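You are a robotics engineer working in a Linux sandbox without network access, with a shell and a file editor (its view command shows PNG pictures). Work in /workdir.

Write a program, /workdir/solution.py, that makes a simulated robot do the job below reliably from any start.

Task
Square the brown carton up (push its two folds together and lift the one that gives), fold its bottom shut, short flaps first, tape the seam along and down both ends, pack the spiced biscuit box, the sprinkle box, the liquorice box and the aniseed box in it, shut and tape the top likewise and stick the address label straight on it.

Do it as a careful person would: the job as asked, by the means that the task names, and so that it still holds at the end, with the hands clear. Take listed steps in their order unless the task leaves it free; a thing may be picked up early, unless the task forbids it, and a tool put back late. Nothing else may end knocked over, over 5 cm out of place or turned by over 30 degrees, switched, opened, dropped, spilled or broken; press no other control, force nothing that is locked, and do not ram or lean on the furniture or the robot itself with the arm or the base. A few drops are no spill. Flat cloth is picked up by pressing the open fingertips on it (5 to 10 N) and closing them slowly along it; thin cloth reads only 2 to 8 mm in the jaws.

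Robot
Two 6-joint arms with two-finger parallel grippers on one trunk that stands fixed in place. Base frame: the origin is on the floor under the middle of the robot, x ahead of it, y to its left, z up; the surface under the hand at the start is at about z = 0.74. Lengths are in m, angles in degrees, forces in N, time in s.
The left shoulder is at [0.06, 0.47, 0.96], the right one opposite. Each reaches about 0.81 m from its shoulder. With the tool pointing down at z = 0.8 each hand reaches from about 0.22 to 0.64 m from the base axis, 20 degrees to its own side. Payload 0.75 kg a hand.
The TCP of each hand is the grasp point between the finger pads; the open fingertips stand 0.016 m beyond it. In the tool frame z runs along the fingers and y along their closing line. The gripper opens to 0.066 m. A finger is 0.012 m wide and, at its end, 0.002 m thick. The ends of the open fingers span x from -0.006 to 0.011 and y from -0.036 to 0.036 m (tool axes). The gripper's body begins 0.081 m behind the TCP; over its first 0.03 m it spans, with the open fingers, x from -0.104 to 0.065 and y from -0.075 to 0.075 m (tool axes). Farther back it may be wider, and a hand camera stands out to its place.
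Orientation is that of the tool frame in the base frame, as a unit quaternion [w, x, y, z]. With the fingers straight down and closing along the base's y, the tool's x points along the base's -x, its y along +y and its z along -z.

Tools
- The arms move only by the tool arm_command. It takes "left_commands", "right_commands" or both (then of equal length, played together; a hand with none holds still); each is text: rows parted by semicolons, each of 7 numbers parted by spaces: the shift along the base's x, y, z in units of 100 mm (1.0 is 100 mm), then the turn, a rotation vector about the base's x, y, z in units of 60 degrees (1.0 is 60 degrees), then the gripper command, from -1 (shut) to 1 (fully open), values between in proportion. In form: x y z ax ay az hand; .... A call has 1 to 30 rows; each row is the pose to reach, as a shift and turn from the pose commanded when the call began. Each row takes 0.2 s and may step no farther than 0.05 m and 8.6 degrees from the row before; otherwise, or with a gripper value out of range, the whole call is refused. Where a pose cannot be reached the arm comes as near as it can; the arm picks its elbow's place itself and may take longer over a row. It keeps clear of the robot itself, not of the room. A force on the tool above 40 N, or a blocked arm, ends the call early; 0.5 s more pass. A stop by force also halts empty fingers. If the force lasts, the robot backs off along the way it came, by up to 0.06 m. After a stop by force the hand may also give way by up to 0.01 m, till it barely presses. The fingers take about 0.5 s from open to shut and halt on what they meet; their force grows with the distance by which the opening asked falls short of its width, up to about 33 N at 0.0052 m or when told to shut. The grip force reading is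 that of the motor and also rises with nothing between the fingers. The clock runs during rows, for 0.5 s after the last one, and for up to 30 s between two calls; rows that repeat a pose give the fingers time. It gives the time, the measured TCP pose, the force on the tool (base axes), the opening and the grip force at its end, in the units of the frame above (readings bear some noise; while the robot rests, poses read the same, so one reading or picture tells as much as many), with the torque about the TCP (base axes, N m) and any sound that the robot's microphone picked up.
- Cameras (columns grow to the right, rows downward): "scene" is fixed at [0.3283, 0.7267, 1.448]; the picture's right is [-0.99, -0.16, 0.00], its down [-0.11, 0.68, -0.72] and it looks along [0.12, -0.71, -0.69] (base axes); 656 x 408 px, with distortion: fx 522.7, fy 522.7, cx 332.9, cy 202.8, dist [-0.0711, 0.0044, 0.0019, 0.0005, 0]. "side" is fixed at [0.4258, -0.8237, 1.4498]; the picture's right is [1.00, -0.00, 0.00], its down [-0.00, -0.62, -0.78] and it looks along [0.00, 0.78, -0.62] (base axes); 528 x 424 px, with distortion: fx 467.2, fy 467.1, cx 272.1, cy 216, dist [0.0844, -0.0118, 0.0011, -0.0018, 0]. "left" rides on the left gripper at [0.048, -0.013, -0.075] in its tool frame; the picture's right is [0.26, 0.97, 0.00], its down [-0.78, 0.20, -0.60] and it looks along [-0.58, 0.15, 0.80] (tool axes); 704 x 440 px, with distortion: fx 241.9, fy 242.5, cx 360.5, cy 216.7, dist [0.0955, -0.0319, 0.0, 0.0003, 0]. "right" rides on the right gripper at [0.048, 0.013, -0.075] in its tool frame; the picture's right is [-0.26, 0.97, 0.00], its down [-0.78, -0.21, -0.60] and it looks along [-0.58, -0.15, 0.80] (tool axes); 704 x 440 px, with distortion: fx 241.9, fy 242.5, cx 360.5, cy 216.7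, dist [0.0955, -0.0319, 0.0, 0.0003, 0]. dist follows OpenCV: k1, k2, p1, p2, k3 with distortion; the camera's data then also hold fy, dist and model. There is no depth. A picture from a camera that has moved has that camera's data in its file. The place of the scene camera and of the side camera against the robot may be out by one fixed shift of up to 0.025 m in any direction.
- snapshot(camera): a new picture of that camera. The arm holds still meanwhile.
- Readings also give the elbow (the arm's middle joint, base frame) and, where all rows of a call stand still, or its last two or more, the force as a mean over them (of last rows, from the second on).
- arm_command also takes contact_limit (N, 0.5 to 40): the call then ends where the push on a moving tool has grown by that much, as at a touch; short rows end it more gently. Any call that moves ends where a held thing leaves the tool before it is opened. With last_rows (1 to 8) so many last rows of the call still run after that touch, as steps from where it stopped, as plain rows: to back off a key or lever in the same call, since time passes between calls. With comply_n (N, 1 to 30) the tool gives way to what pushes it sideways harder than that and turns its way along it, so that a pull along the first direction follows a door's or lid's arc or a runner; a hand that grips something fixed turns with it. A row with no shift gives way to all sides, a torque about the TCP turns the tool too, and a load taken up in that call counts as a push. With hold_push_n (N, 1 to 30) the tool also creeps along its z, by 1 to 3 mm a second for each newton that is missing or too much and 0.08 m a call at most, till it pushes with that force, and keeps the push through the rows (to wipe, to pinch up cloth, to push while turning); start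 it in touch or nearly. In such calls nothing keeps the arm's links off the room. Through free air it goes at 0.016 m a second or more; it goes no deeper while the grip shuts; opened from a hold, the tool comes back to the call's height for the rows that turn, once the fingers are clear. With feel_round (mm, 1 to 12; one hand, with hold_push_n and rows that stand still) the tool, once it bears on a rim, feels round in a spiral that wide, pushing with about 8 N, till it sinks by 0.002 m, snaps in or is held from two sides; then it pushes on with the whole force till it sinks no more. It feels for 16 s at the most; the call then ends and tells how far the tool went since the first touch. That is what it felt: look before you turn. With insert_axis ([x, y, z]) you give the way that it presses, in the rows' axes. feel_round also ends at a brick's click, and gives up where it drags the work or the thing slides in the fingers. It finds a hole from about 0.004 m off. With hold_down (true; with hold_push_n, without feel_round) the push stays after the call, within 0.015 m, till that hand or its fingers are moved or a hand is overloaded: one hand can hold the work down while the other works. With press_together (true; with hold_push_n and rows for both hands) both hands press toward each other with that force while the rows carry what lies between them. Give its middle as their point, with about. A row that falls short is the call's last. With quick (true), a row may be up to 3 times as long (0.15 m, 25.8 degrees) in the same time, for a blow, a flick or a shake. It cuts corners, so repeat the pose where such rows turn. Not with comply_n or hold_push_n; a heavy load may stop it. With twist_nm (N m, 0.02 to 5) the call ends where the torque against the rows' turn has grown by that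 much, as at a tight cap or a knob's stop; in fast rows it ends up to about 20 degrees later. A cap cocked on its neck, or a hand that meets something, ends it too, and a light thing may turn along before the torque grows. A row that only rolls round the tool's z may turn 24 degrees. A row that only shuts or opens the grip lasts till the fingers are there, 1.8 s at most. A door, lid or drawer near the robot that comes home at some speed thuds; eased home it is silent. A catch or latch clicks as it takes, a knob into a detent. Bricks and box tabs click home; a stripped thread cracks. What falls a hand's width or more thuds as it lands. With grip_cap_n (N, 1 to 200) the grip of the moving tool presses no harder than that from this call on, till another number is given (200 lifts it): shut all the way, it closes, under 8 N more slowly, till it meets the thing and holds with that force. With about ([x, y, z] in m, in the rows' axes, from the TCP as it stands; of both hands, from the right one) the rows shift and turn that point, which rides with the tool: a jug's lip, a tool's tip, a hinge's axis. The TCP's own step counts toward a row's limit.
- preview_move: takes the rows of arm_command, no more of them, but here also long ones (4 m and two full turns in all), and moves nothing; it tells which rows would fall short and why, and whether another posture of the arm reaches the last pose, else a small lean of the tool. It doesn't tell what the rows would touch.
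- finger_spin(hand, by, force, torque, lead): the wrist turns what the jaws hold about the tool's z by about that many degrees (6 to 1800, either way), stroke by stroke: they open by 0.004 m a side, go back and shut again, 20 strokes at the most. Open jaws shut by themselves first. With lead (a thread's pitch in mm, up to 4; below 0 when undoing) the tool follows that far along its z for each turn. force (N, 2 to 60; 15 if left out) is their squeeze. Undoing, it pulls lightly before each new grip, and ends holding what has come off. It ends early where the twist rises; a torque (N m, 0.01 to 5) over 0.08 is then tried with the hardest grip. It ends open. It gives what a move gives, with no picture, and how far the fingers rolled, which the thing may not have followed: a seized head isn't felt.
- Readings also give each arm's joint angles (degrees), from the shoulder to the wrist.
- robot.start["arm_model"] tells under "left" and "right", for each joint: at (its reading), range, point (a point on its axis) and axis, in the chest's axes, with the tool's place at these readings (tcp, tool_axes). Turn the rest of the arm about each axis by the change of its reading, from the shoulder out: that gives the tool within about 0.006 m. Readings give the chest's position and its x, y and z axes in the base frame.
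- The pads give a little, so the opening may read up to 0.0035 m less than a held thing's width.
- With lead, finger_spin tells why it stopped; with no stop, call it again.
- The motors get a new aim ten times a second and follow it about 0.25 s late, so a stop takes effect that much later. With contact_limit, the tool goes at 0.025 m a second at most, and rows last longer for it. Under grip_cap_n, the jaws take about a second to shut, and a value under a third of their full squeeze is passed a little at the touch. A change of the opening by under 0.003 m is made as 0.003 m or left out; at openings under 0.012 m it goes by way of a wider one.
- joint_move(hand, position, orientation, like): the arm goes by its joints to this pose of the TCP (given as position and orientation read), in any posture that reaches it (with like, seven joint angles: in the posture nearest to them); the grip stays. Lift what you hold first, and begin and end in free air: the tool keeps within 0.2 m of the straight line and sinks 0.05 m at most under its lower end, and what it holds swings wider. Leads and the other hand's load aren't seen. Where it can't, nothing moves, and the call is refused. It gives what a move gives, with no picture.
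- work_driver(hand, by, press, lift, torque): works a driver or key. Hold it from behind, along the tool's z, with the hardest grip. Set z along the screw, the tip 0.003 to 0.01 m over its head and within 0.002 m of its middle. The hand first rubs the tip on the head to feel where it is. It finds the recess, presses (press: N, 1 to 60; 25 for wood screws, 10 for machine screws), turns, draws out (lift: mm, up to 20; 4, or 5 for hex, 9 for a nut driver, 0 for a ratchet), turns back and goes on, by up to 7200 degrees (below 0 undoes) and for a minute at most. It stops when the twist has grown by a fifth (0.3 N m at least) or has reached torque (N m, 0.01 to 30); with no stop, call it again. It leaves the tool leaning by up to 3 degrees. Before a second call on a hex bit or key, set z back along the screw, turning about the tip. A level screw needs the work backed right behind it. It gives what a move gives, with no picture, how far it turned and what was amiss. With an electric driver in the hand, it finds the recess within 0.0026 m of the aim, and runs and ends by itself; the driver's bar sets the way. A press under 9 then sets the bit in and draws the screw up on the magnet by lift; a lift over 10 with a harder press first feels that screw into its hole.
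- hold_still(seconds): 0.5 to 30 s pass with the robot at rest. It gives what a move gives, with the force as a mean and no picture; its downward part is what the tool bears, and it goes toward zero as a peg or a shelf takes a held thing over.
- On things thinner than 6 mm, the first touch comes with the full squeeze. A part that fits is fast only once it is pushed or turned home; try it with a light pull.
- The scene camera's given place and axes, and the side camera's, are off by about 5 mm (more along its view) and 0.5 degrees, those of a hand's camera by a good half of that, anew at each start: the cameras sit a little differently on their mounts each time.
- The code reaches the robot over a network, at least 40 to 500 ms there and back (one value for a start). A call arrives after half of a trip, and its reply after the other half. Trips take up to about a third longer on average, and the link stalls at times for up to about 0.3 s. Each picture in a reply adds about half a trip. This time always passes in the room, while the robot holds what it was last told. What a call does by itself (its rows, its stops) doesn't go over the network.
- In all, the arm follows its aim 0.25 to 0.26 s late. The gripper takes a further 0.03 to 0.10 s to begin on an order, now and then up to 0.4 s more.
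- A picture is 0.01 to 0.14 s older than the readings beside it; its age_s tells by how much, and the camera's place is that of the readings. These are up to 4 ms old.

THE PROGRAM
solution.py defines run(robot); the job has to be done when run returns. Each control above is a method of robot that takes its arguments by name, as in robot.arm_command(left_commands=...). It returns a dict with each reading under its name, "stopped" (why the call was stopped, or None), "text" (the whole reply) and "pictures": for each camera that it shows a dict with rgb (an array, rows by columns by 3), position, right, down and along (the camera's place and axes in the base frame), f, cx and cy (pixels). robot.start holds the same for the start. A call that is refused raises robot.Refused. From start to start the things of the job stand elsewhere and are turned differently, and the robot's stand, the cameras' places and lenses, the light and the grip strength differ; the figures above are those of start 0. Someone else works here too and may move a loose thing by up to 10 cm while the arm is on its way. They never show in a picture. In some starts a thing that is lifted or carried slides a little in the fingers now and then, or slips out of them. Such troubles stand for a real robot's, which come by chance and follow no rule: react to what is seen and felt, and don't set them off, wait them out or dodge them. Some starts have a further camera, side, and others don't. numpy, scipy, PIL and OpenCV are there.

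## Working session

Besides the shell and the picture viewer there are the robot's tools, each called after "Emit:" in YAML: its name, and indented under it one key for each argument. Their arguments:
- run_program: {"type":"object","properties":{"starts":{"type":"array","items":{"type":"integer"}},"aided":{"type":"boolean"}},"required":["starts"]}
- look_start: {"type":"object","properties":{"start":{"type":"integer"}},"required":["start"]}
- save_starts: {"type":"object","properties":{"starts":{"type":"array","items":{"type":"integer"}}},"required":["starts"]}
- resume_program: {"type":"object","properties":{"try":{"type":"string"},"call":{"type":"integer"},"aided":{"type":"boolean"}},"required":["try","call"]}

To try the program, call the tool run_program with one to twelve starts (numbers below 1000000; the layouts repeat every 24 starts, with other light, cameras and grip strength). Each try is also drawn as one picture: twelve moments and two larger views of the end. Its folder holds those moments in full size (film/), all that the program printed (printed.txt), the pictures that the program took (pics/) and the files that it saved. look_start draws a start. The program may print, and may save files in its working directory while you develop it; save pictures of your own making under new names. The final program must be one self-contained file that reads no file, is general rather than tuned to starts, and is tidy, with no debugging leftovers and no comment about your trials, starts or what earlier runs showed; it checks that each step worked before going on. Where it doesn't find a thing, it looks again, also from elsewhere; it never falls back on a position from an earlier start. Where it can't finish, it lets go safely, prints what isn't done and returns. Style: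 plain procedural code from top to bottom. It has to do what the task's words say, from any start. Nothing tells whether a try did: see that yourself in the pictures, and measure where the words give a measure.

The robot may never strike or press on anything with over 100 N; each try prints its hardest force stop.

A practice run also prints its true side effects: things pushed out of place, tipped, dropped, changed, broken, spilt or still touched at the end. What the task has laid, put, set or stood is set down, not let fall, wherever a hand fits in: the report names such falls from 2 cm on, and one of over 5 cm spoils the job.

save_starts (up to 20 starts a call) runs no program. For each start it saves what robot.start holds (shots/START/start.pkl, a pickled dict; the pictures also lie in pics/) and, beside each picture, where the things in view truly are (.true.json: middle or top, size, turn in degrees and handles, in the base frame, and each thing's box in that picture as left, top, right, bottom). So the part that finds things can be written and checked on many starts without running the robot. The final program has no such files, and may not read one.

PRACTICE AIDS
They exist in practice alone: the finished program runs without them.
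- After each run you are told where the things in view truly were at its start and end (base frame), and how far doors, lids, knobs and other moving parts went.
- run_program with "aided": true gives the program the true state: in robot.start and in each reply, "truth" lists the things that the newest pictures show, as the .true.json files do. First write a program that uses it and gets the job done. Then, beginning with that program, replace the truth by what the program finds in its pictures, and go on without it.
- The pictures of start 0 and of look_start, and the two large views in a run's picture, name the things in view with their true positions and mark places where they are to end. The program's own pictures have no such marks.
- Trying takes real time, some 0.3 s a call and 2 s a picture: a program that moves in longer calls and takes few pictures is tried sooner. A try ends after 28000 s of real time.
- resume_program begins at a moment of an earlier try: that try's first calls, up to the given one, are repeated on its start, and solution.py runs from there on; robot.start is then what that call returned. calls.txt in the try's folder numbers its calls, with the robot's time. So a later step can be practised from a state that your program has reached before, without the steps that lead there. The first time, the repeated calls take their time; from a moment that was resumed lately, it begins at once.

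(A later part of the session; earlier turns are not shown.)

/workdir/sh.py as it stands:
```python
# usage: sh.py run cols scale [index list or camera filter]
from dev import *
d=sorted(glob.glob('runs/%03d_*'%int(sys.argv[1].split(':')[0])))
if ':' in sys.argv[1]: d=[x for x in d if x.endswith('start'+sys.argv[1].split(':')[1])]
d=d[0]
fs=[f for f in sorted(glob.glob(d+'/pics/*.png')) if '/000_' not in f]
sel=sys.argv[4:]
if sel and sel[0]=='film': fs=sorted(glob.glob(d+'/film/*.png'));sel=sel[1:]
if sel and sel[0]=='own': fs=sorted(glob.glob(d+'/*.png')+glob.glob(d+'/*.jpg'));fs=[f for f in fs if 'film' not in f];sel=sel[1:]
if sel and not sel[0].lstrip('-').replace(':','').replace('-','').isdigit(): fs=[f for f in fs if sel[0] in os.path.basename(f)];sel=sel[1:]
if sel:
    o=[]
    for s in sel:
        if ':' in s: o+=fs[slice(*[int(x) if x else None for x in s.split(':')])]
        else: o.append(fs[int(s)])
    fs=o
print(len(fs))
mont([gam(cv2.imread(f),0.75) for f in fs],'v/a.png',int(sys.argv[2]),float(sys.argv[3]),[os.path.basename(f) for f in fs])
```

Emit:
resume_program:
  try: "118_start0"
  call: 423
  aided: true

```text
start 0: the program ran to its end; ended at 716 s after 9 calls; force stops 0; side effects: parcel biscuits is still touched; picture: runs/119_start0/film.png
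truly, at the start (base frame, m): brown carton middle [0.339, -0.108, 0.742], turned -88.0 degrees; spiced biscuit box middle [0.395, 0.128, 0.76], turned 179.0 degrees; brown carton inside top [0.294, -0.109, 0.828], turned -88.0 degrees; sprinkle box middle [0.26, 0.277, 0.76], turned -170.0 degrees; liquorice box middle [0.46, 0.296, 0.755], turned -80.0 degrees; aniseed box middle [0.536, 0.037, 0.756], turned 128.0 degrees; address label middle [0.635, -0.374, 0.815], turned -123.0 degrees; brown carton back wall middle [0.343, -0.278, 0.752], turned to 178.0 degrees (shut 90.0, open 0.0); brown carton back top flap middle [0.437, -0.276, 0.752], turned to 0.0 degrees (shut 90.0, open 0.0); brown carton front top flap middle [0.432, -0.106, 0.742], turned to 0.0 degrees (shut 90.0, open 0.0); brown carton left wall middle [0.338, -0.073, 0.749], turned to 2.0 degrees (shut 90.0, open 0.0); brown carton right wall middle [0.344, -0.313, 0.745], turned to 2.0 degrees (shut 90.0, open 0.0); brown carton left top flap middle [0.428, -0.071, 0.749], turned to 0.0 degrees (shut 90.0, open 0.0); brown carton right top flap middle [0.434, -0.311, 0.745], turned to -0.0 degrees (shut 90.0, open 0.0); brown carton back bottom flap middle [0.249, -0.28, 0.752], turned to 0.0 degrees (shut 90.0, open 0.0); brown carton front bottom flap middle [0.245, -0.111, 0.742], turned to 0.0 degrees (shut 90.0, open 0.0)
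truly, at the end (base frame, m): brown carton middle [0.468, 0.038, 0.792], turned -90.0 degrees; spiced biscuit box middle [0.413, 0.418, 0.803], turned 42.0 degrees; sprinkle box middle [0.26, 0.277, 0.76], turned -170.0 degrees; liquorice box middle [0.46, 0.296, 0.755], turned -80.0 degrees; aniseed box middle [0.559, 0.328, 0.756], turned 103.0 degrees; address label middle [0.635, -0.374, 0.815], turned -123.0 degrees; brown carton right top flap middle [0.382, -0.086, 0.882], turned to 0.0 degrees (shut 90.0, open 0.0); brown carton left wall middle [0.381, 0.158, 0.792], turned to 88.7 degrees (shut 90.0, open 0.0); brown carton left top flap middle [0.381, 0.158, 0.882], turned to -0.0 degrees (shut 90.0, open 0.0); brown carton right wall middle [0.382, -0.086, 0.792], turned to 88.7 degrees (shut 90.0, open 0.0); brown carton front top flap middle [0.468, 0.038, 0.886], turned to 0.8 degrees (shut 90.0, open 0.0); brown carton back top flap middle [0.295, 0.034, 0.886], turned to 0.9 degrees (shut 90.0, open 0.0); brown carton right bottom flap middle [0.381, -0.043, 0.746], turned to 89.9 degrees (shut 90.0, open 0.0); label feeder middle [0.657, -0.388, 0.777], turned -123.0 degrees; brown carton back wall middle [0.295, 0.034, 0.792], turned to 91.3 degrees (shut 90.0, open 0.0); leaflet middle [0.734, 0.018, 0.873], turned -99.0 degrees
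truly, parts that move: brown carton back wall turns from 90 (shut) to 0 (open) degrees: 178 at the start, 45 to 178 on the way, 91.3 at the end; brown carton back top flap turns from 90 (shut) to 0 (open) degrees: 0 at the start, -0.7 to 2.5 on the way, 0.9 at the end; brown carton front top flap turns from 90 (shut) to 0 (open) degrees: 0 at the start, -0.2 to 1.1 on the way, 0.8 at the end; brown carton left wall turns from 90 (shut) to 0 (open) degrees: 2 at the start, 2 to 135 on the way, 88.7 at the end; brown carton right wall turns from 90 (shut) to 0 (open) degrees: 2 at the start, 2 to 135 on the way, 88.7 at the end; brown carton left top flap turns from 90 (shut) to 0 (open) degrees: 0 at the start, 0 to 0 on the way, -0 at the end; brown carton right top flap turns from 90 (shut) to 0 (open) degrees: -0 at the start, -0 to -0 on the way, 0 at the end; brown carton back bottom flap turns from 90 (shut) to 0 (open) degrees: 0 at the start, -15 to 90.3 on the way, 90.2 at the end
```

```bash
cd /workdir; ls runs | tail -3; cut -c1-260 runs/119_start0/log.txt | grep -v "right_\|chest"; python3 sh.py 119:0 4 0.62 -8: >/dev/null
```

```text
118_start7
118_start9
119_start0
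386 420 401 845 {'name': 'spiced biscuit box', 'centre': [0.413, 0.4, 0.826], 'size': [0.14, 0.055, 0.04], 'yaw': 18.0, 'tilt': 0, 'foot_top_z': [0.806, 0.846], 't': 0}
390 {'name': 'spiced biscuit box', 'centre': [0.413, 0.4, 0.826], 'size': [0.14, 0.055, 0.04], 'yaw': 18.0, 'tilt': 0, 'foot_top_z': [0.806, 0.846], 't': 390}
395 time: 715.4
left_position: [0.4216, 0.4205, 0.8204]
left_orientation: [-0.016, -0.355, 0.933, 0.057]
left_ft_force: [-5.3, 1.8, -0.4]
left_ft_torque: [-0.01, -0.06, -0.02]
left_grip_width: 0.0536
left_finger_force: 8.4
left_joint angles: [10.3, 20.3, 0.0, 112.0, -5.8, 52.7, 55.6]
left_elbow: [0.2169, 0.441, 1.2209]
left joints allow a turn about the tool's z of: [230.0, -120.0]
ches
395 {'name': 'spiced biscuit box', 'centre': [0.413, 0.418, 0.803], 'size': [0.14, 0.055, 0.04], 'yaw': 42.0, 'tilt': 8, 'foot_top_z': [0.778, 0.829], 't': 395}
```

View /workdir/v/a.png

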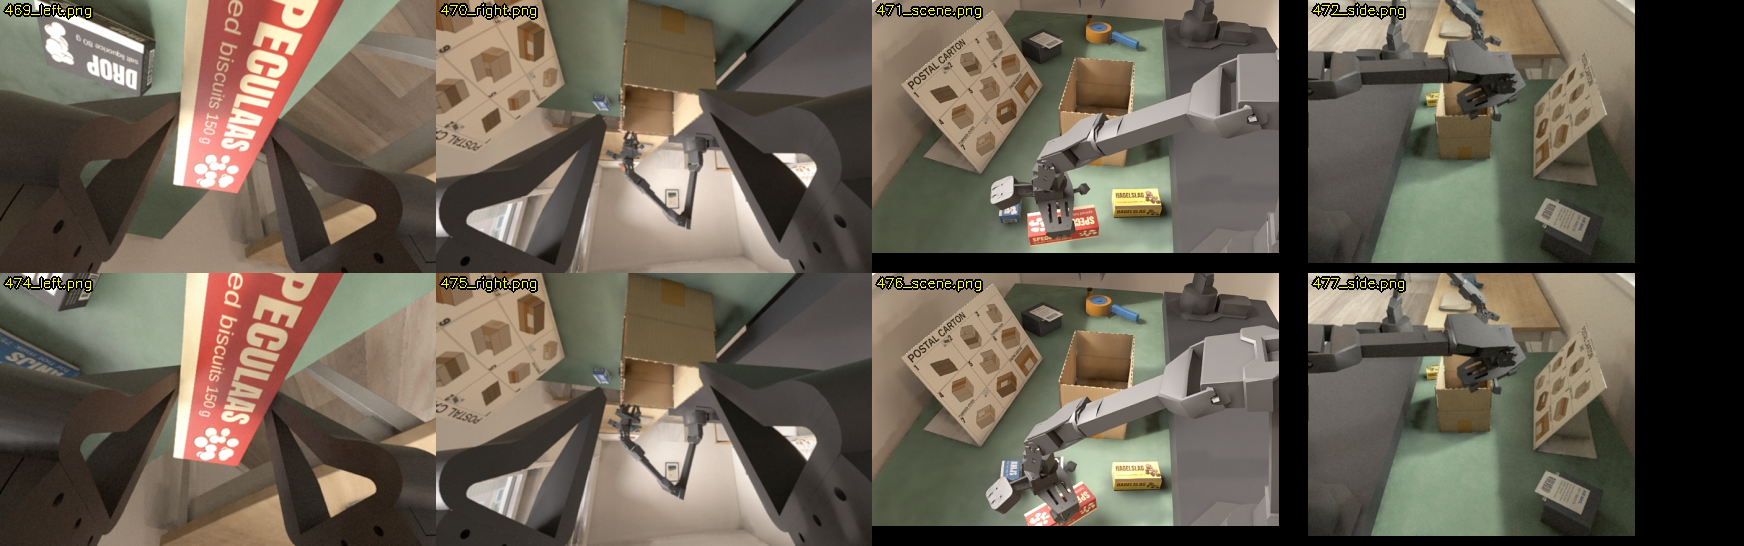

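```bash
cd /workdir && sed -n '/^def find_box/,/^def /p;/^def red_colour/,/^def /p' src/find.py src/see.py; cat src/see.py | sed -n 1,224p
```

```text
def red_colour(view):
    red, yellow, _ = colours(view)
    return ramp(red - yellow, 0.15, 0.35) * ramp(red, 0.1, 0.25)


def yellow_colour(view):
def find_box(views, name, near=None):
    """A box's pose and its size as it lies, on its back or on its side, with the quality of the fit."""
    own = [BOX_COLOURS[name](v) for v in views]
    levels = TABLE + np.array([0.012, 0.028])
    score = seen_from_above(views, own, levels) - 0.4 * ramp(seen_from_above(views, map(table_colour, views), levels), 0, 0.35)
    _, *place = best_place(score, rectangle(*BOXES[name][:2], 0.016), 0.1, range(0, 180, 10),
                           (MAP_Y > -0.22) if near is None else around(near, 0.16))
    fields, fits = [0.4 * c - table_colour(v) for v, c in zip(views, own)], []
    for size, favour in ((BOXES[name], 0.0), (BOXES[name][[0, 2, 1]], -0.08)):
        faces = cuboid(*(size[:, None] * [[-0.5, 0.5], [-0.5, 0.5], [0, 1]]))
        p, quality = fit_shape(views, fields, lambda p: at(level_pose(*p), faces), np.array(place), [0.015, 0.015, 12], (14, 8, 4, 3))
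        fits.append((level_pose(*p), size, quality + favour))
    return max(fits, key=lambda fit: fit[2])


BOX_COLOURS = dict(zip(BOXES, (red_colour, yellow_colour, lambda view: grey_colour(view) - blue_colour(view), blue_colour)))
HUB, GUN_LEVEL = np.array([0.036, 0.01, 0.0]), 0.769


def gun_faces():


LONG, SHORT, DEEP, CARD = 0.24, 0.17, 0.101, 0.0035
FINGER = np.array([(x, y, z) for z, xs, ys in ((0.018, (-0.008, 0.011), (-0.002, 0.005)),
                                                (-0.035, (-0.011, 0.028), (-0.002, 0.026)),
                                                (-0.062, (-0.014, 0.034), (-0.002, 0.036)))
                   for x in xs for y in ys])
LENS = {h: pose([0.048, 0.013 * m, -0.075], frame([-0.577, -0.1535 * m, 0.802], x=[-0.257 * m, 0.966, 0]))
        for h, m in MIRROR.items()}


def clear_of_fingers(view):
    """1 where a picture isn't covered by the fingers of its own hand."""
    mask = np.ones(view['rgb'].shape[:2], np.uint8)
    if view['camera'] in HANDS:
        for side in (1, -1):
            c = at(inv(LENS[view['camera']]), (FINGER + [0, view['opening'] / 2, 0]) * [1, side, 1])
            uv = c[:, :2] / np.maximum(c[:, 2:], 0.004) * 1.04 * view['K'][0, 0] + view['K'][:2, 2]
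            cv2.fillConvexPoly(mask, cv2.convexHull(uv.astype(np.int32)), 0)
    return cv2.erode(mask, np.ones((11, 11), np.uint8))


def colours(view):
    """Redness, yellowness and brightness of each pixel."""
    if 'colours' not in view:
        f = cv2.GaussianBlur(view['rgb'].astype(np.float32), (0, 0), 0.8) + 4
        view['colours'] = np.log(f[..., 0] / f[..., 1]), np.log(f[..., 1] / f[..., 2]), f.max(2)
        view['clear'] = clear_of_fingers(view).astype(np.float32)
    return view['colours']


def ramp(v, a, b):
    return np.clip((v - a) / (b - a), 0, 1)


def card_colour(view):
    red, yellow, bright = colours(view)
    return (ramp(red, 0.0, 0.1) * ramp(red, 0.55, 0.45) * ramp(yellow, 0.1, 0.18) * ramp(yellow, 0.68, 0.55)
            * ramp(bright, 30, 50))


def table_colour(view):
    red, yellow, bright = colours(view)
    return ramp(yellow / 2 - red, 0.05, 0.12) * ramp(red, 0.05, 0) * ramp(yellow, -0.1, -0.03) * ramp(bright, 18, 30)


def warmth(view):
    f = view['rgb'].astype(np.float32)
    return cv2.GaussianBlur(2 * f[..., 0] - f[..., 1] - f[..., 2], (0, 0), 0.6) / 100


def edge_samples(a, b, inward, spacing=0.006):
    """Points along an edge, each with a second point along it and a third inside its face."""
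    a, b = np.array(a, float), np.array(b, float)
    P = a + (b - a) * np.linspace(0.07, 0.93, max(3, int(np.linalg.norm(b - a) / spacing)))[:, None]
    return np.stack([P, P + 0.002 * unit(b - a), P + 0.002 * unit(inward)], 1)


def across_edges(view, samples):
    """The pixels of edge samples and the directions from them into their faces."""
    p, along, inside = np.moveaxis(project(view, samples), 1, 0)
    n = (along - p)[:, ::-1] * [-1, 1]
    return p, n * (np.sign(((inside - p) * n).sum(1)) / (np.linalg.norm(n, axis=1) + 1e-9))[:, None]


def find_edges(view, field, samples, reach, least=0.04):
    """Searches across each edge sample for the steepest rise of a field toward its inside."""
    p, n = across_edges(view, samples)
    s = np.arange(-reach - 3, reach + 3.01, 0.5)
    uv = p[:, None] + n[:, None] * s[:, None]
    seen = cv2.erode((sample(view['clear'], uv) > 0.99).astype(np.uint8), np.ones((1, 11), np.uint8), borderValue=0)
    rise = gaussian_filter1d(sample(field, uv), 1.5 if reach < 10 else 3, axis=1, order=1) * seen
    k = np.clip((rise * (1 - 0.4 * np.abs(s) / reach)).argmax(1), 1, len(s) - 2)
    i = np.arange(len(k))
    a, b, c = rise[i, k - 1], rise[i, k], rise[i, k + 1]
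    good = np.flatnonzero((b > least) & (a > 0) & (c > 0))
    at_s = s[k] + np.clip(0.25 * (a - c) / np.minimum(a - 2 * b + c, -1e-6), -0.25, 0.25)
    return good, (p + n * at_s[:, None])[good], n[good]


def edge_misses(view, P, found, T=None):
    good, uv, n = found
    return np.nan_to_num(((project(view, P[good], T) - uv) * n).sum(1), nan=50.0)


def descend(misses, x, scale):
    """Robust steps toward the least misses, for unknowns that are scaled by how doubtful they are."""
    for _ in range(3):
        r = np.concatenate(misses(x))
        J = np.array([np.concatenate(misses(x + d)) - r for d in np.eye(len(x)) * 0.01]).T / 0.01
        w = 1 / (1 + (r / scale) ** 2) / (4 * scale) ** 2
        x = x - np.linalg.solve(J.T @ (J * w[:, None]) + np.eye(len(x)), J.T @ (w * r) + x)
    return x


def level_pose(x, y, yaw, z=TABLE):
    return pose([x, y, z], rz(np.radians(yaw)))


def flat_outline():
    """The upper outline of the flat carton, about the middle of its lower long wall."""
    low, high, a, d, c = 2 * CARD, 0.0132, LONG / 2, LONG / 2 - SHORT, -LONG / 2 - SHORT
    edges = [edge_samples([-0.05, a + 0.0005, low], [0.05, a + 0.0005, low], [0, -1, 0]),
             edge_samples([-0.05, c - 0.0005, high], [0.05, c - 0.0005, high], [0, 1, 0])]
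    for s in (1, -1):
        edges += [edge_samples([s * 0.134, a - 0.003, low], [s * 0.134, d + 0.003, high], [-s, 0, 0]),
                  edge_samples([s * 0.1372, d - 0.003, high], [s * 0.1372, c + 0.003, high], [-s, 0, 0]),
                  edge_samples([s * 0.055, a - 0.003, low], [s * 0.133, a - 0.003, low], [0, -1, 0]),
                  edge_samples([s * 0.055, c + 0.003, high], [s * 0.137, c + 0.003, high], [0, 1, 0])]
    return np.concatenate(edges)


def calibrate(views, place, doubt=(60, 60, 20)):
    """Fits joint offsets, camera mounts and the flat carton's place to pictures of its outline."""
    cameras = sorted({v['camera'] for v in views})
    outline = flat_outline()
    spread = list(doubt) + [1.2, 0.8, 0.8, 2.5, 2.5, 5, 7, 7, 0.7] * 2
    for camera in cameras:
        spread += [3.5, 3.5, 5, 0.3, 0.3, 0.3] if camera in HANDS else [15, 15, 15, 0.6, 0.6, 0.6]
    spread = np.array(spread)

    def unpack(x):
        x = x * spread
        C = level_pose(place[0] + x[0] / 1000, place[1] + x[1] / 1000, place[2] + x[2])
        return C, dict(zip(HANDS, x[3:21].reshape(2, 9))), dict(zip(cameras, x[21:].reshape(-1, 6)))

    def misses(x):
        C, offset, mount = unpack(x)
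        P = at(C, outline[:, 0])
        return [edge_misses(v, P, f, camera_pose(v, offset.get(v['camera']), mount[v['camera']]))
                for v, f in zip(views, found)]

    x = np.zeros(len(spread))
    for reach in (50, 35, 20, 10, 5, 3):
        C, offset, mount = unpack(x)
        found = []
        for v in views:
            v['T'] = camera_pose(v, offset.get(v['camera']), mount[v['camera']])
            coarse = card_colour(v) * (1 - table_colour(v))
            found.append(find_edges(v, coarse if reach > 8 else warmth(v), at(C, outline), reach))
        x = descend(misses, x, max(reach / 5, 0.5))
    agree = [int((np.abs(r) < 1).sum()) for r in misses(x)]
    return (*unpack(x), agree)


CELL = 0.004
MAP_X, MAP_Y = np.meshgrid(np.arange(0.1, 0.9, CELL), np.arange(-0.76, 0.72, CELL))


def from_above(view, field, z):
    """A field of a picture laid out on a level over the table; 0 where it isn't seen."""
    colours(view)
    return sample(field * view['clear'], project(view, np.stack([MAP_X, MAP_Y, np.full(MAP_X.shape, z)], -1)))


def best_place(score, shape, reach, yaws, allowed=1):
    """Where a shape (a function of x and y) fits a map best: (fit, x, y, yaw)."""
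    n = int(reach / CELL)
    X, Y = np.meshgrid(np.arange(-n, n + 1) * CELL, np.arange(-n, n + 1) * CELL)
    best = (-9.0,)
    for yaw in yaws:
        c, s = np.cos(np.radians(yaw)), np.sin(np.radians(yaw))
        kernel = shape(c * X + s * Y, c * Y - s * X).astype(np.float32)
        fit = cv2.filter2D(score, -1, kernel / np.abs(kernel).sum(), borderType=cv2.BORDER_CONSTANT) * allowed
        k = fit.argmax()
        best = max(best, (fit.flat[k], MAP_X.flat[k], MAP_Y.flat[k], yaw))
    return best


def rectangle(length, width, rim):
    def shape(x, y):
        outside = np.maximum(np.abs(x) - length / 2, np.abs(y) - width / 2)
        return (outside < 0) - 1.0 * ((outside >= 0) & (outside < rim))
    return shape


def find_flat_carton(views):
    score = sum(from_above(v, card_colour(v) - table_colour(v), TABLE + 0.01) for v in views)
    fit, x, y, yaw = best_place(np.clip(score, -1, 1), rectangle(0.272, LONG + SHORT, 0.04), 0.31, range(-45, 46, 3))
    return (*at(level_pose(x, y, yaw), [0, SHORT / 2, 0])[:2], yaw) if fit > 0.4 else None


DOWN = frame(-UP, x=[-1, 0, 0])
REST = {h: pose([0.33, -0.3 * m, 1.03], frame([0, 0.15 * m, -1], x=[-0.3, -m, 0])) for h, m in MIRROR.items()}


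def clear_of_shoulder(h, place):
    """The place's x, or as much more as keeps a hand there off the arm's own base."""
    return max(place[0], SHOULDER[h][0] + np.sqrt(max(0.29 ** 2 - (place[1] - SHOULDER[h][1]) ** 2, 0)))


def survey_poses(h, target, count):
    """Poses on a hand's own side whose camera sees the target, as unlike in their joints as may be."""
    found = []
    for x in (0.28, 0.38, 0.47):
        for out in (0.17, 0.26):
            for z in (0.93, 1.04):
                place = np.array([x, target[1] - MIRROR[h] * out, z])
                place[0] = clear_of_shoulder(h, place)
                for roll in range(0, 360, 30):
                    for dip in (0, 20):
                        sight = frame(target - place - [0, 0, 0.05], x=rz(np.radians(roll))[:, 0]) @ rx(np.radians(-dip))
                        T = pose(place, sight @ LENS[h][:3, :3].T)
                        q = posture(h, T)
                        if q is not None and 15 < q[4] < 112 and abs(q[3]) < 80 and abs(q[5]) < 120 and T[2, 2] < -0.35:
                            found.append((q, T))
    Q = np.array([q for q, _ in found]) * [1.5, 1, 1, 1, 1, 0.6]
    chosen = [int(np.abs(Q - Q.mean(0)).sum(1).argmin())]
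    while len(chosen) < count:
        chosen.append(int(np.linalg.norm(Q[:, None] - Q[chosen], axis=2).min(1).argmax()))
    return [found[k][1] for k in sorted(chosen, key=lambda k: -Q[k, 5])]


def sighting(h, place, target, dip=15):
    """The handiest pose from which a hand's camera at a place sees the target clear of its fingers."""
    best, usual = (1e9, None), posture(h, REST[h])
    place = [clear_of_shoulder(h, place), *place[1:]]
    for roll in range(0, 360, 15):
        sight = frame(np.subtract(target, place), x=rz(np.radians(roll))[:, 0]) @ rx(np.radians(-dip))
        T = pose(place, sight) @ inv(LENS[h])
        q = posture(h, T)
        if q is not None and 12 < q[4] < 115:
            best = min(best, (np.abs(q - usual).sum() + 200 * T[2, 2], roll, T))
    return within_reach(h, pose(place, DOWN)) if best[-1] is None else best[-1]
```

```bash
cd /workdir; ls; wc -l src/*.py; cat src/pack.py
```

```text
build.py
cal1.py
cal2.py
cal3.py
cal4.py
cal5.py
crop.py
dev.py
dry.py
dryall.sh
e.py
ed.py
fitfr.py
lay.py
lay2.py
leg.py
lg.sh
lt.sh
lv.py
mont.py
old
pics
q.py
q1.py
runs
sh.py
shots
solution.py
src
start0
stiff.py
t.py
t10.py
t11.py
t12.py
t13.py
t14.py
t15.py
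t2.py
t3.py
t3b.py
t4.py
t5.py
t6.py
t7.py
t8.py
t9.py
v
world.pkl
world.py
x.py
xb.py
    37 src/cam.py
    58 src/dbg.py
    46 src/devrun.py
    39 src/e1.py
    31 src/e2.py
    19 src/e3.py
     8 src/e4.py
   229 src/find.py
   111 src/flap.py
    39 src/job.py
   134 src/kin.py
    84 src/label.py
   317 src/mot.py
   302 src/pack.py
   224 src/see.py
   113 src/sq.py
    36 src/stand.py
    65 src/start.py
   245 src/tape.py
    83 src/turn.py
   111 src/watch.py
    46 src/x0.py
    28 src/xlib.py
  2405 total


BOXES = {'spiced biscuit box': np.array([0.14, 0.055, 0.04]), 'sprinkle box': np.array([0.11, 0.055, 0.04]),
         'liquorice box': np.array([0.075, 0.05, 0.03]), 'aniseed box': np.array([0.08, 0.045, 0.032])}
SLOTS = dict(zip(BOXES, (0.023, -0.02, 0.024, -0.022)))
PARKING = {'left': ((0.26, 0.6), (0.26, 0.58), (0.42, 0.33)), 'right': ((0.38, 0.56), (-0.3, -0.15), (0.44, -0.2))}
GENTLE = 11
DECK = (pose([-0.35, 0, 0]), (1.02, 2.0, 0.86))


def lattice(xs, ys, zs, n=4):
    return np.array(list(itertools.product(*[np.linspace(*r, n) for r in (xs, ys, zs)])))


@functools.cache
def hand_points(gap):
    """Points on a hand's fingers, rail, cameras and wrist, in the tool frame."""
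    fingers = [(x, s * (gap / 2 + y), 0.016 - d) for d in np.linspace(0, 0.085, 8) for s in (1, -1)
               for x in (-0.003 - 0.4 * min(d, 0.05), 0.008 + 0.27 * d) for y in (0, 0.002 + 0.4 * min(d, 0.06))]
    return np.vstack([fingers, lattice((-0.025, 0.025), (-0.075, 0.075), (-0.095, -0.075), 5),
                      lattice((0.03, 0.063), (-0.025, 0.025), (-0.1, -0.072), 3),
                      lattice((-0.12, -0.05), (-0.022, 0.022), (-0.14, -0.095), 3),
                      lattice((-0.033, 0.033), (-0.033, 0.033), (-0.22, -0.1), 4)])


def distance_to(solid, points):
    """How far points lie outside a cuboid, given by the pose of its base's middle and its size."""
    B, size = solid
    return (np.abs(at(inv(B), points) - [0, 0, size[2] / 2]) - np.array(size) / 2).max(-1)


def can_follow(h, poses, least=6):
    return (max(np.linalg.norm(T[:3, 3] - T[:3, 2] * HAND - SHOULDER[h]) for T in poses) < 0.595
            and any(leeway(h, q, poses) > least for q in postures(h, poses[0])))


def box_holds(size):
    """Ways to hold a box across its width, the plainest first: the hand in the box's frame, and a roll allowed at the grasp."""
    holds = []
    for lean, roll, along in itertools.product(range(0, 51, 5), (0, -10, 10), (0, size[0] / 2 - 0.018)):
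        M = ry(np.radians(lean)) @ frame(-UP, x=[1, 0, 0])
        tip = np.array([along - 0.008 * np.tan(np.radians(lean)), 0, max(size[2] - 0.022, 0.011)])
        holds.append((lean / 5 + abs(roll) / 2 + 5 * (along > 0), pose(tip - M @ [0.003, 0, 0.016], M), roll))
    return [hold[1:] for hold in sorted(holds, key=lambda hold: hold[0])]


def on_box(B, size, hold, roll):
    middle = [0, 0, size[2] / 2]
    return B @ pose(middle, rx(np.radians(roll))) @ inv(pose(middle)) @ hold


def arm_points(h, T):
    """Points on an open hand and on the forearm behind it."""
    forearm = [np.linspace(*fk(h, q, True)[1:], 8) + 0.04 * d for q in postures(h, T)[:1] for d in np.vstack([np.eye(3), -np.eye(3)])]
    return np.vstack([at(T, hand_points(OPEN)), *forearm])


def obstacles():
    """The cuboids round the carton, the label feeder and the board that stands behind them, once they are known."""
    if 'stations' not in S:
        return []
    board = pose([S['label'][0, 3] + 0.28, 0.05, TABLE]), (0.4, 0.6, 0.35)
    return [carton_solid(*S['maybe'][0]), feeder(), board]


def ways_to_pick(B, size, others, carton):
    """Each hand, box pose and hold with which a box can be taken from among other things."""
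    far = max(B[0, 3] + 0.07, 0.65)
    for hold, roll in box_holds(size):
        for h, F in itertools.product(HANDS, (B, B @ pose([0, 0, 0], rz(np.pi)))):
            T = on_box(F, size, hold, roll)
            points, way = at(T, hand_points(OPEN)), [backed(T, 0.09), backed(T, 0.045), T, shifted(T, 0.02 * UP)]
            if (points[:, 0].max() < far and all(distance_to(o, points).min() > 0.004 for o in [DECK, *others])
                    and can_follow(h, way) and min(distance_to(carton, arm_points(h, A)).min() for A in way) > 0.012):
                yield h, F, hold, roll


def slot_level(name):
    """The height of what lies under a box in the carton: the boxes go in two layers of two."""
    k = list(BOXES).index(name)
    return S['boxes'][list(BOXES)[k - 2]][1][2] if k > 1 else 0.0


def way_in(h, E, name, hold):
    """A hand's poses that bring a box down between the flaps to its slot, or None if there is no room."""
    size, edge, level = S['boxes'][name][1], SLOTS[name], slot_level(name)
    side, M = np.sign(edge), rz(np.radians(-90 * MIRROR[h]))
    for y in (0.04, 0.03, 0.02, 0.01):
        fits = []
        for tilt in range(19, 32, 2):
            roll = ry(np.radians(-tilt * side))
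            T = pose(np.array([edge, y, level + CARD - RIM]) + roll @ [side * size[1] / 2, 0, 0], roll @ M) @ hold
            inside = at(T, hand_points(size[1] + 0.008))
            room = [SHORT / 2, LONG / 2] - np.abs(inside[inside[:, 2] < RIM + FLAP + 0.005, :2]).max(0)
            fits.append((min(room[0], 0.008) if room[1] > 0.008 else 0, -tilt, T))
        room, _, T = max(fits)
        way = [pose([0, y, RIM + FLAP + z], M) @ hold for z in (0.015, -0.02)]
        way = [E @ A for A in way + [shifted(T, z * UP) for z in (0.115 - level, 0.02, 0.001)]]
        if room > 0.004 and y - size[0] / 2 > -0.032 and can_follow(h, way):
            return way
    return None


def carton_solid(level, p):
    F = level_pose(*p[:3])
    own = at(inv(F), carton_shape(level)(p).reshape(-1, 3))
    return F @ pose([*(own.max(0) + own.min(0))[:2] / 2, 0]), (*np.ptp(own[:, :2], axis=0), own[:, 2].max())


def other_things(name):
    """The cuboids round the tape gun, the label feeder and the other boxes that are still to be packed."""
    gun = shifted(S['tape gun'], (TABLE - GUN_LEVEL) * UP), (0.31, 0.13, 0.058)
    return [gun, feeder()] + [box for other, box in S['boxes'].items() if other != name and other not in S['packed']]


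def look_for_box(name):
    near = S['boxes'][name][0][:3, 3]
    S['boxes'][name] = search(name, lambda views: max(find_box(views, name, near), find_box(views, name), key=lambda fit: fit[2]), near)


def take_box(name, plan_for):
    """Picks a box up gently, in the plainest way for which there is a plan. Gives hand, hold and plan, or None."""
    B, size = S['boxes'][name]
    for h, F, hold, roll in ways_to_pick(B, size, other_things(name), carton_solid(*S['maybe'][0])):
        plan = plan_for(h, hold)
        if plan is not None:
            break
    else:
        return None
    T = on_box(F, size, hold, roll)
    travel({h: backed(T, 0.09)}, headroom() + 0.03, {h: [T]}, **{h + '_grip': OPEN})
    seen, lying, quality = find_box(look_round(), name, B[:3, 3])
    seen = min(seen, seen @ pose([0, 0, 0], rz(np.pi)), key=lambda A: apart(A, F))
    dprint('box %s %s %.2f %.0f' % (name, h, quality, apart(seen, F) * 1000))
    if quality < 0.6 or apart(seen, F) > 0.03 or lying[1] != size[1]:
        look_for_box(name)
        raise RuntimeError('the %s is not where it was' % name)
    T = on_box(seen, size, hold, roll)
    go({h: backed(T, 0.045)}, step=0.02, rest=1)
    settle({h: backed(T, 0.045)})
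    go({h: T}, step=0.01, rest=1)
    go({h + '_grip': SHUT, 'rows': 3}, grip_cap_n=GENTLE, rest=3)
    dprint('gripped %.1f %.1f' % (opening(h) * 1000, S['read'][h + '_finger_force']))
    check_grip(h, size[1])
    S['carried'][h] = {'width': size[1], 'points': at(inv(hold), footprint(pose([0, 0, 0]), size)),
                       'put back': lambda: put_down(h, T @ inv(hold), size, hold)}
    go({h: raised(h, T, T[2, 3] + 0.07)}, step=0.012)
    check_grip(h, size[1])
    return h, hold, plan


def let_go_of_box(h, size):
    check_grip(h, size[1])
    del S['carried'][h]
    go({h + '_grip': min(size[1] + 0.011, OPEN), 'rows': 3}, {h: backed(S['aim'][h], 0.03)}, step=0.008, grip_cap_n=200)


def put_in(h, way, size):
    travel({h: way[0]}, way[0][2, 3], {h: way})
    settle({h: way[0]}, 0.002)
    check_carton()
    check_grip(h, size[1])
    go(*[{h: T} for T in way[1:-1]], step=0.015, rest=1)
    dprint('low')
    go({h: way[-1]}, step=0.007, rest=1)
    dprint('down')
    let_go_of_box(h, size)
    go({h: shifted(way[2], 0.01 * UP)}, {h: way[1]}, {h: way[0]}, step=0.02)


def put_down(h, B, size, hold):
    T = B @ hold
    travel({h: shifted(T, 0.06 * UP)}, min(S['aim'][h][2, 3], headroom() + 0.08), {h: [T]})
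    go({h: shifted(T, 0.02 * UP), 'step': 0.02}, {h: T}, step=0.007, rest=1)
    let_go_of_box(h, size)
    go({h: backed(T, 0.06)})


def swing_round(B, size):
    """Pushes on one end of a box that lies too far off until it points at the nearer shoulder."""
    h = min(HANDS, key=lambda h: np.linalg.norm(B[:3, 3] - SHOULDER[h]))
    out = unit((B[:3, 3] - SHOULDER[h]) * [1, 1, 0])
    F = B if B[:3, 0] @ out > 0 else B @ pose([0, 0, 0], rz(np.pi))
    turn = np.arctan2(F[:3, 1] @ out, F[:3, 0] @ out)
    lever = size[0] / 2 - 0.008
    pivot = pose([-(size[0] ** 2 + size[1] ** 2) / 14 / lever, 0, 0])
    M = frame(out - UP, x=-UP)

    def touching(angle, gap):
        tip = at(F @ pivot @ pose([0, 0, 0], rz(angle)) @ inv(pivot), [lever, -np.sign(turn) * (size[1] / 2 + gap), 0.016])
        return within_reach(h, pose(tip - M @ [-0.003, 0, 0.016], M))

    way = [touching(a, 0.002) for a in np.linspace(0, turn - np.sign(turn) * min(0.3, abs(turn) / 2), 7)]
    start = touching(0, 0.018)
    travel({h: backed(start, 0.05)}, 0.98, {h: way}, **{h + '_grip': SHUT})
    go({h: start}, step=0.015, rest=1)
    settle({h: start})
    go(*[{h: T} for T in way], step=0.006, rest=1)
    go({h: backed(way[-1], 0.06)}, step=0.02)


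def footprint(B, size):
    return at(B, lattice(*(size[:2, None] * [-0.5, 0.5]), (0.005, 0.005), 6)[::6])


def in_the_way(B, size):
    """Whether a box lies where the carton and the hands are going to be."""
    points, (level, p) = footprint(B, size), S['maybe'][0]
    moves = np.linspace(0, 1, 4) if level == TABLE and p[3] < 15 else [0]
    goal = np.array([*station('flat')[:2, 3], 0, *p[3:]])
    return (((points - S['shift'])[:, :2] < [0.545, 0.225]).all(1).any()
            or any(distance_to(carton_solid(level, p + s * (goal - p)), points).min() < 0.008 * (s > 0) for s in moves))


def ways_beside(where, name, B, size):
    """The first few ways to take a box while the open carton stands at a station."""
    return itertools.islice(ways_to_pick(B, size, other_things(name), (station(where), (2 * SIDE + 0.02, 2 * END + 0.02, 0.19))), 12)


def packing_station(name, B, size):
    """The station at which the carton is to stand while a box is taken from a place and packed, or None."""
    for where in ('pack', 'pack aside'):
        if any(way_in(h, station(where, SQUAT), name, hold) for h, _, hold, _ in ways_beside(where, name, B, size)):
            return where
    return None


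def parking_place(h, name, hold):
    """A free place where a hand can set a box down and from which it can be packed, or None. The right side is free only while packing."""
    size, solids, (xs, ys, best) = S['boxes'][name][1], other_things(name), PARKING[h]
    if h == 'right' and S['maybe'][0][0] != SQUAT:
        return None
    spots = sorted(itertools.product(np.arange(*xs, 0.02), np.arange(*ys, 0.02)), key=lambda p: np.linalg.norm(np.subtract(p, best)))
    for gap, (x, y), turn in itertools.product((0.04, 0.022), spots, (0, 30, -30, 60, -60, 90)):
        B = level_pose(x, y, 180 + turn + np.degrees(np.arctan2(y - SHOULDER[h][1], x - SHOULDER[h][0])))
        T, points = B @ hold, footprint(B, size)
        if (x >= clear_of_shoulder(h, B[:3, 3]) - 0.02 and all(distance_to(o, points).min() > gap for o in solids)
                and on_table(footprint(B, size + 0.02)) and (h == 'right' or not in_the_way(B, size))
                and all(distance_to(o, at(T, hand_points(OPEN))).min() > 0.006 for o in [DECK, carton_solid(*S['maybe'][0]), *solids])
                and can_follow(h, [shifted(T, 0.05 * UP), T]) and packing_station(name, B, size) == 'pack'):
            return B
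    return None


def set_aside(name):
    """Moves a box to a free place, or else turns it so that it can be taken."""
    B, size = S['boxes'][name]
    taken = take_box(name, lambda h, hold: parking_place(h, name, hold))
    if taken:
        h, hold, place = taken
        put_down(h, place, size, hold)
        S['boxes'][name] = place, size
    else:
        swing_round(B, size)
        look_for_box(name)


def make_room(name):
    B, size = S['boxes'][name]
    if not in_the_way(B, size) and (packing_station(name, B, size) or any(h == 'right' for h, *_ in ways_beside('pack aside', name, B, size))):
        return True
    set_aside(name)
    return False


def colour_inside(view, E, name):
    """The area inside the carton that shows a box's colour, as a share of the box's top."""
    level = slot_level(name) + S['boxes'][name][1][2] - RIM
    uv = project(view, at(E, lattice((-0.075, 0.075), (-0.11, 0.11), (level, level), 30)[::30]))[None]
    red, yellow, bright = colours(view)
    field = BOX_COLOURS[name](view)
    if name == 'liquorice box':
        field = (yellow < 0.55 * np.median(sample(yellow, uv))) & (red < np.median(sample(red, uv))) & (bright < np.median(sample(bright, uv)))
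    return sample(field * view['clear'], uv).mean() * 0.15 * 0.22 / np.prod(BOXES[name][:2])


def lies_in_carton(E, name):
    """Looks into the carton for a box."""
    travel({'left': sighting('left', at(E, [0, 0.03, 0.25]), at(E, [0, 0.03, -RIM]), 20)}, headroom() + 0.02, left_grip=OPEN)
    share = colour_inside(look('left'), E, name)
    dprint('inside %.2f' % share)
    if share > 0.3:
        S['packed'].append(name)
    return share > 0.3


def pack(name):
    E, (B, size) = watch()[0], S['boxes'][name]
    if S.pop('lifted', None) == name and lies_in_carton(E, name):
        return True
    if not bring_to(packing_station(name, B, size) or ('pack' if B[1, 3] > 0.05 else 'pack aside'), 0.025):
        return False
    S['lifted'] = name
    taken = take_box(name, lambda h, hold: way_in(h, E, name, hold))
    if not taken:
        set_aside(name)
        return False
    h, _, way = taken
    put_in(h, way, size)
    if h == 'right':
        travel({h: REST[h]}, headroom())
    return lies_in_carton(E, name)
```

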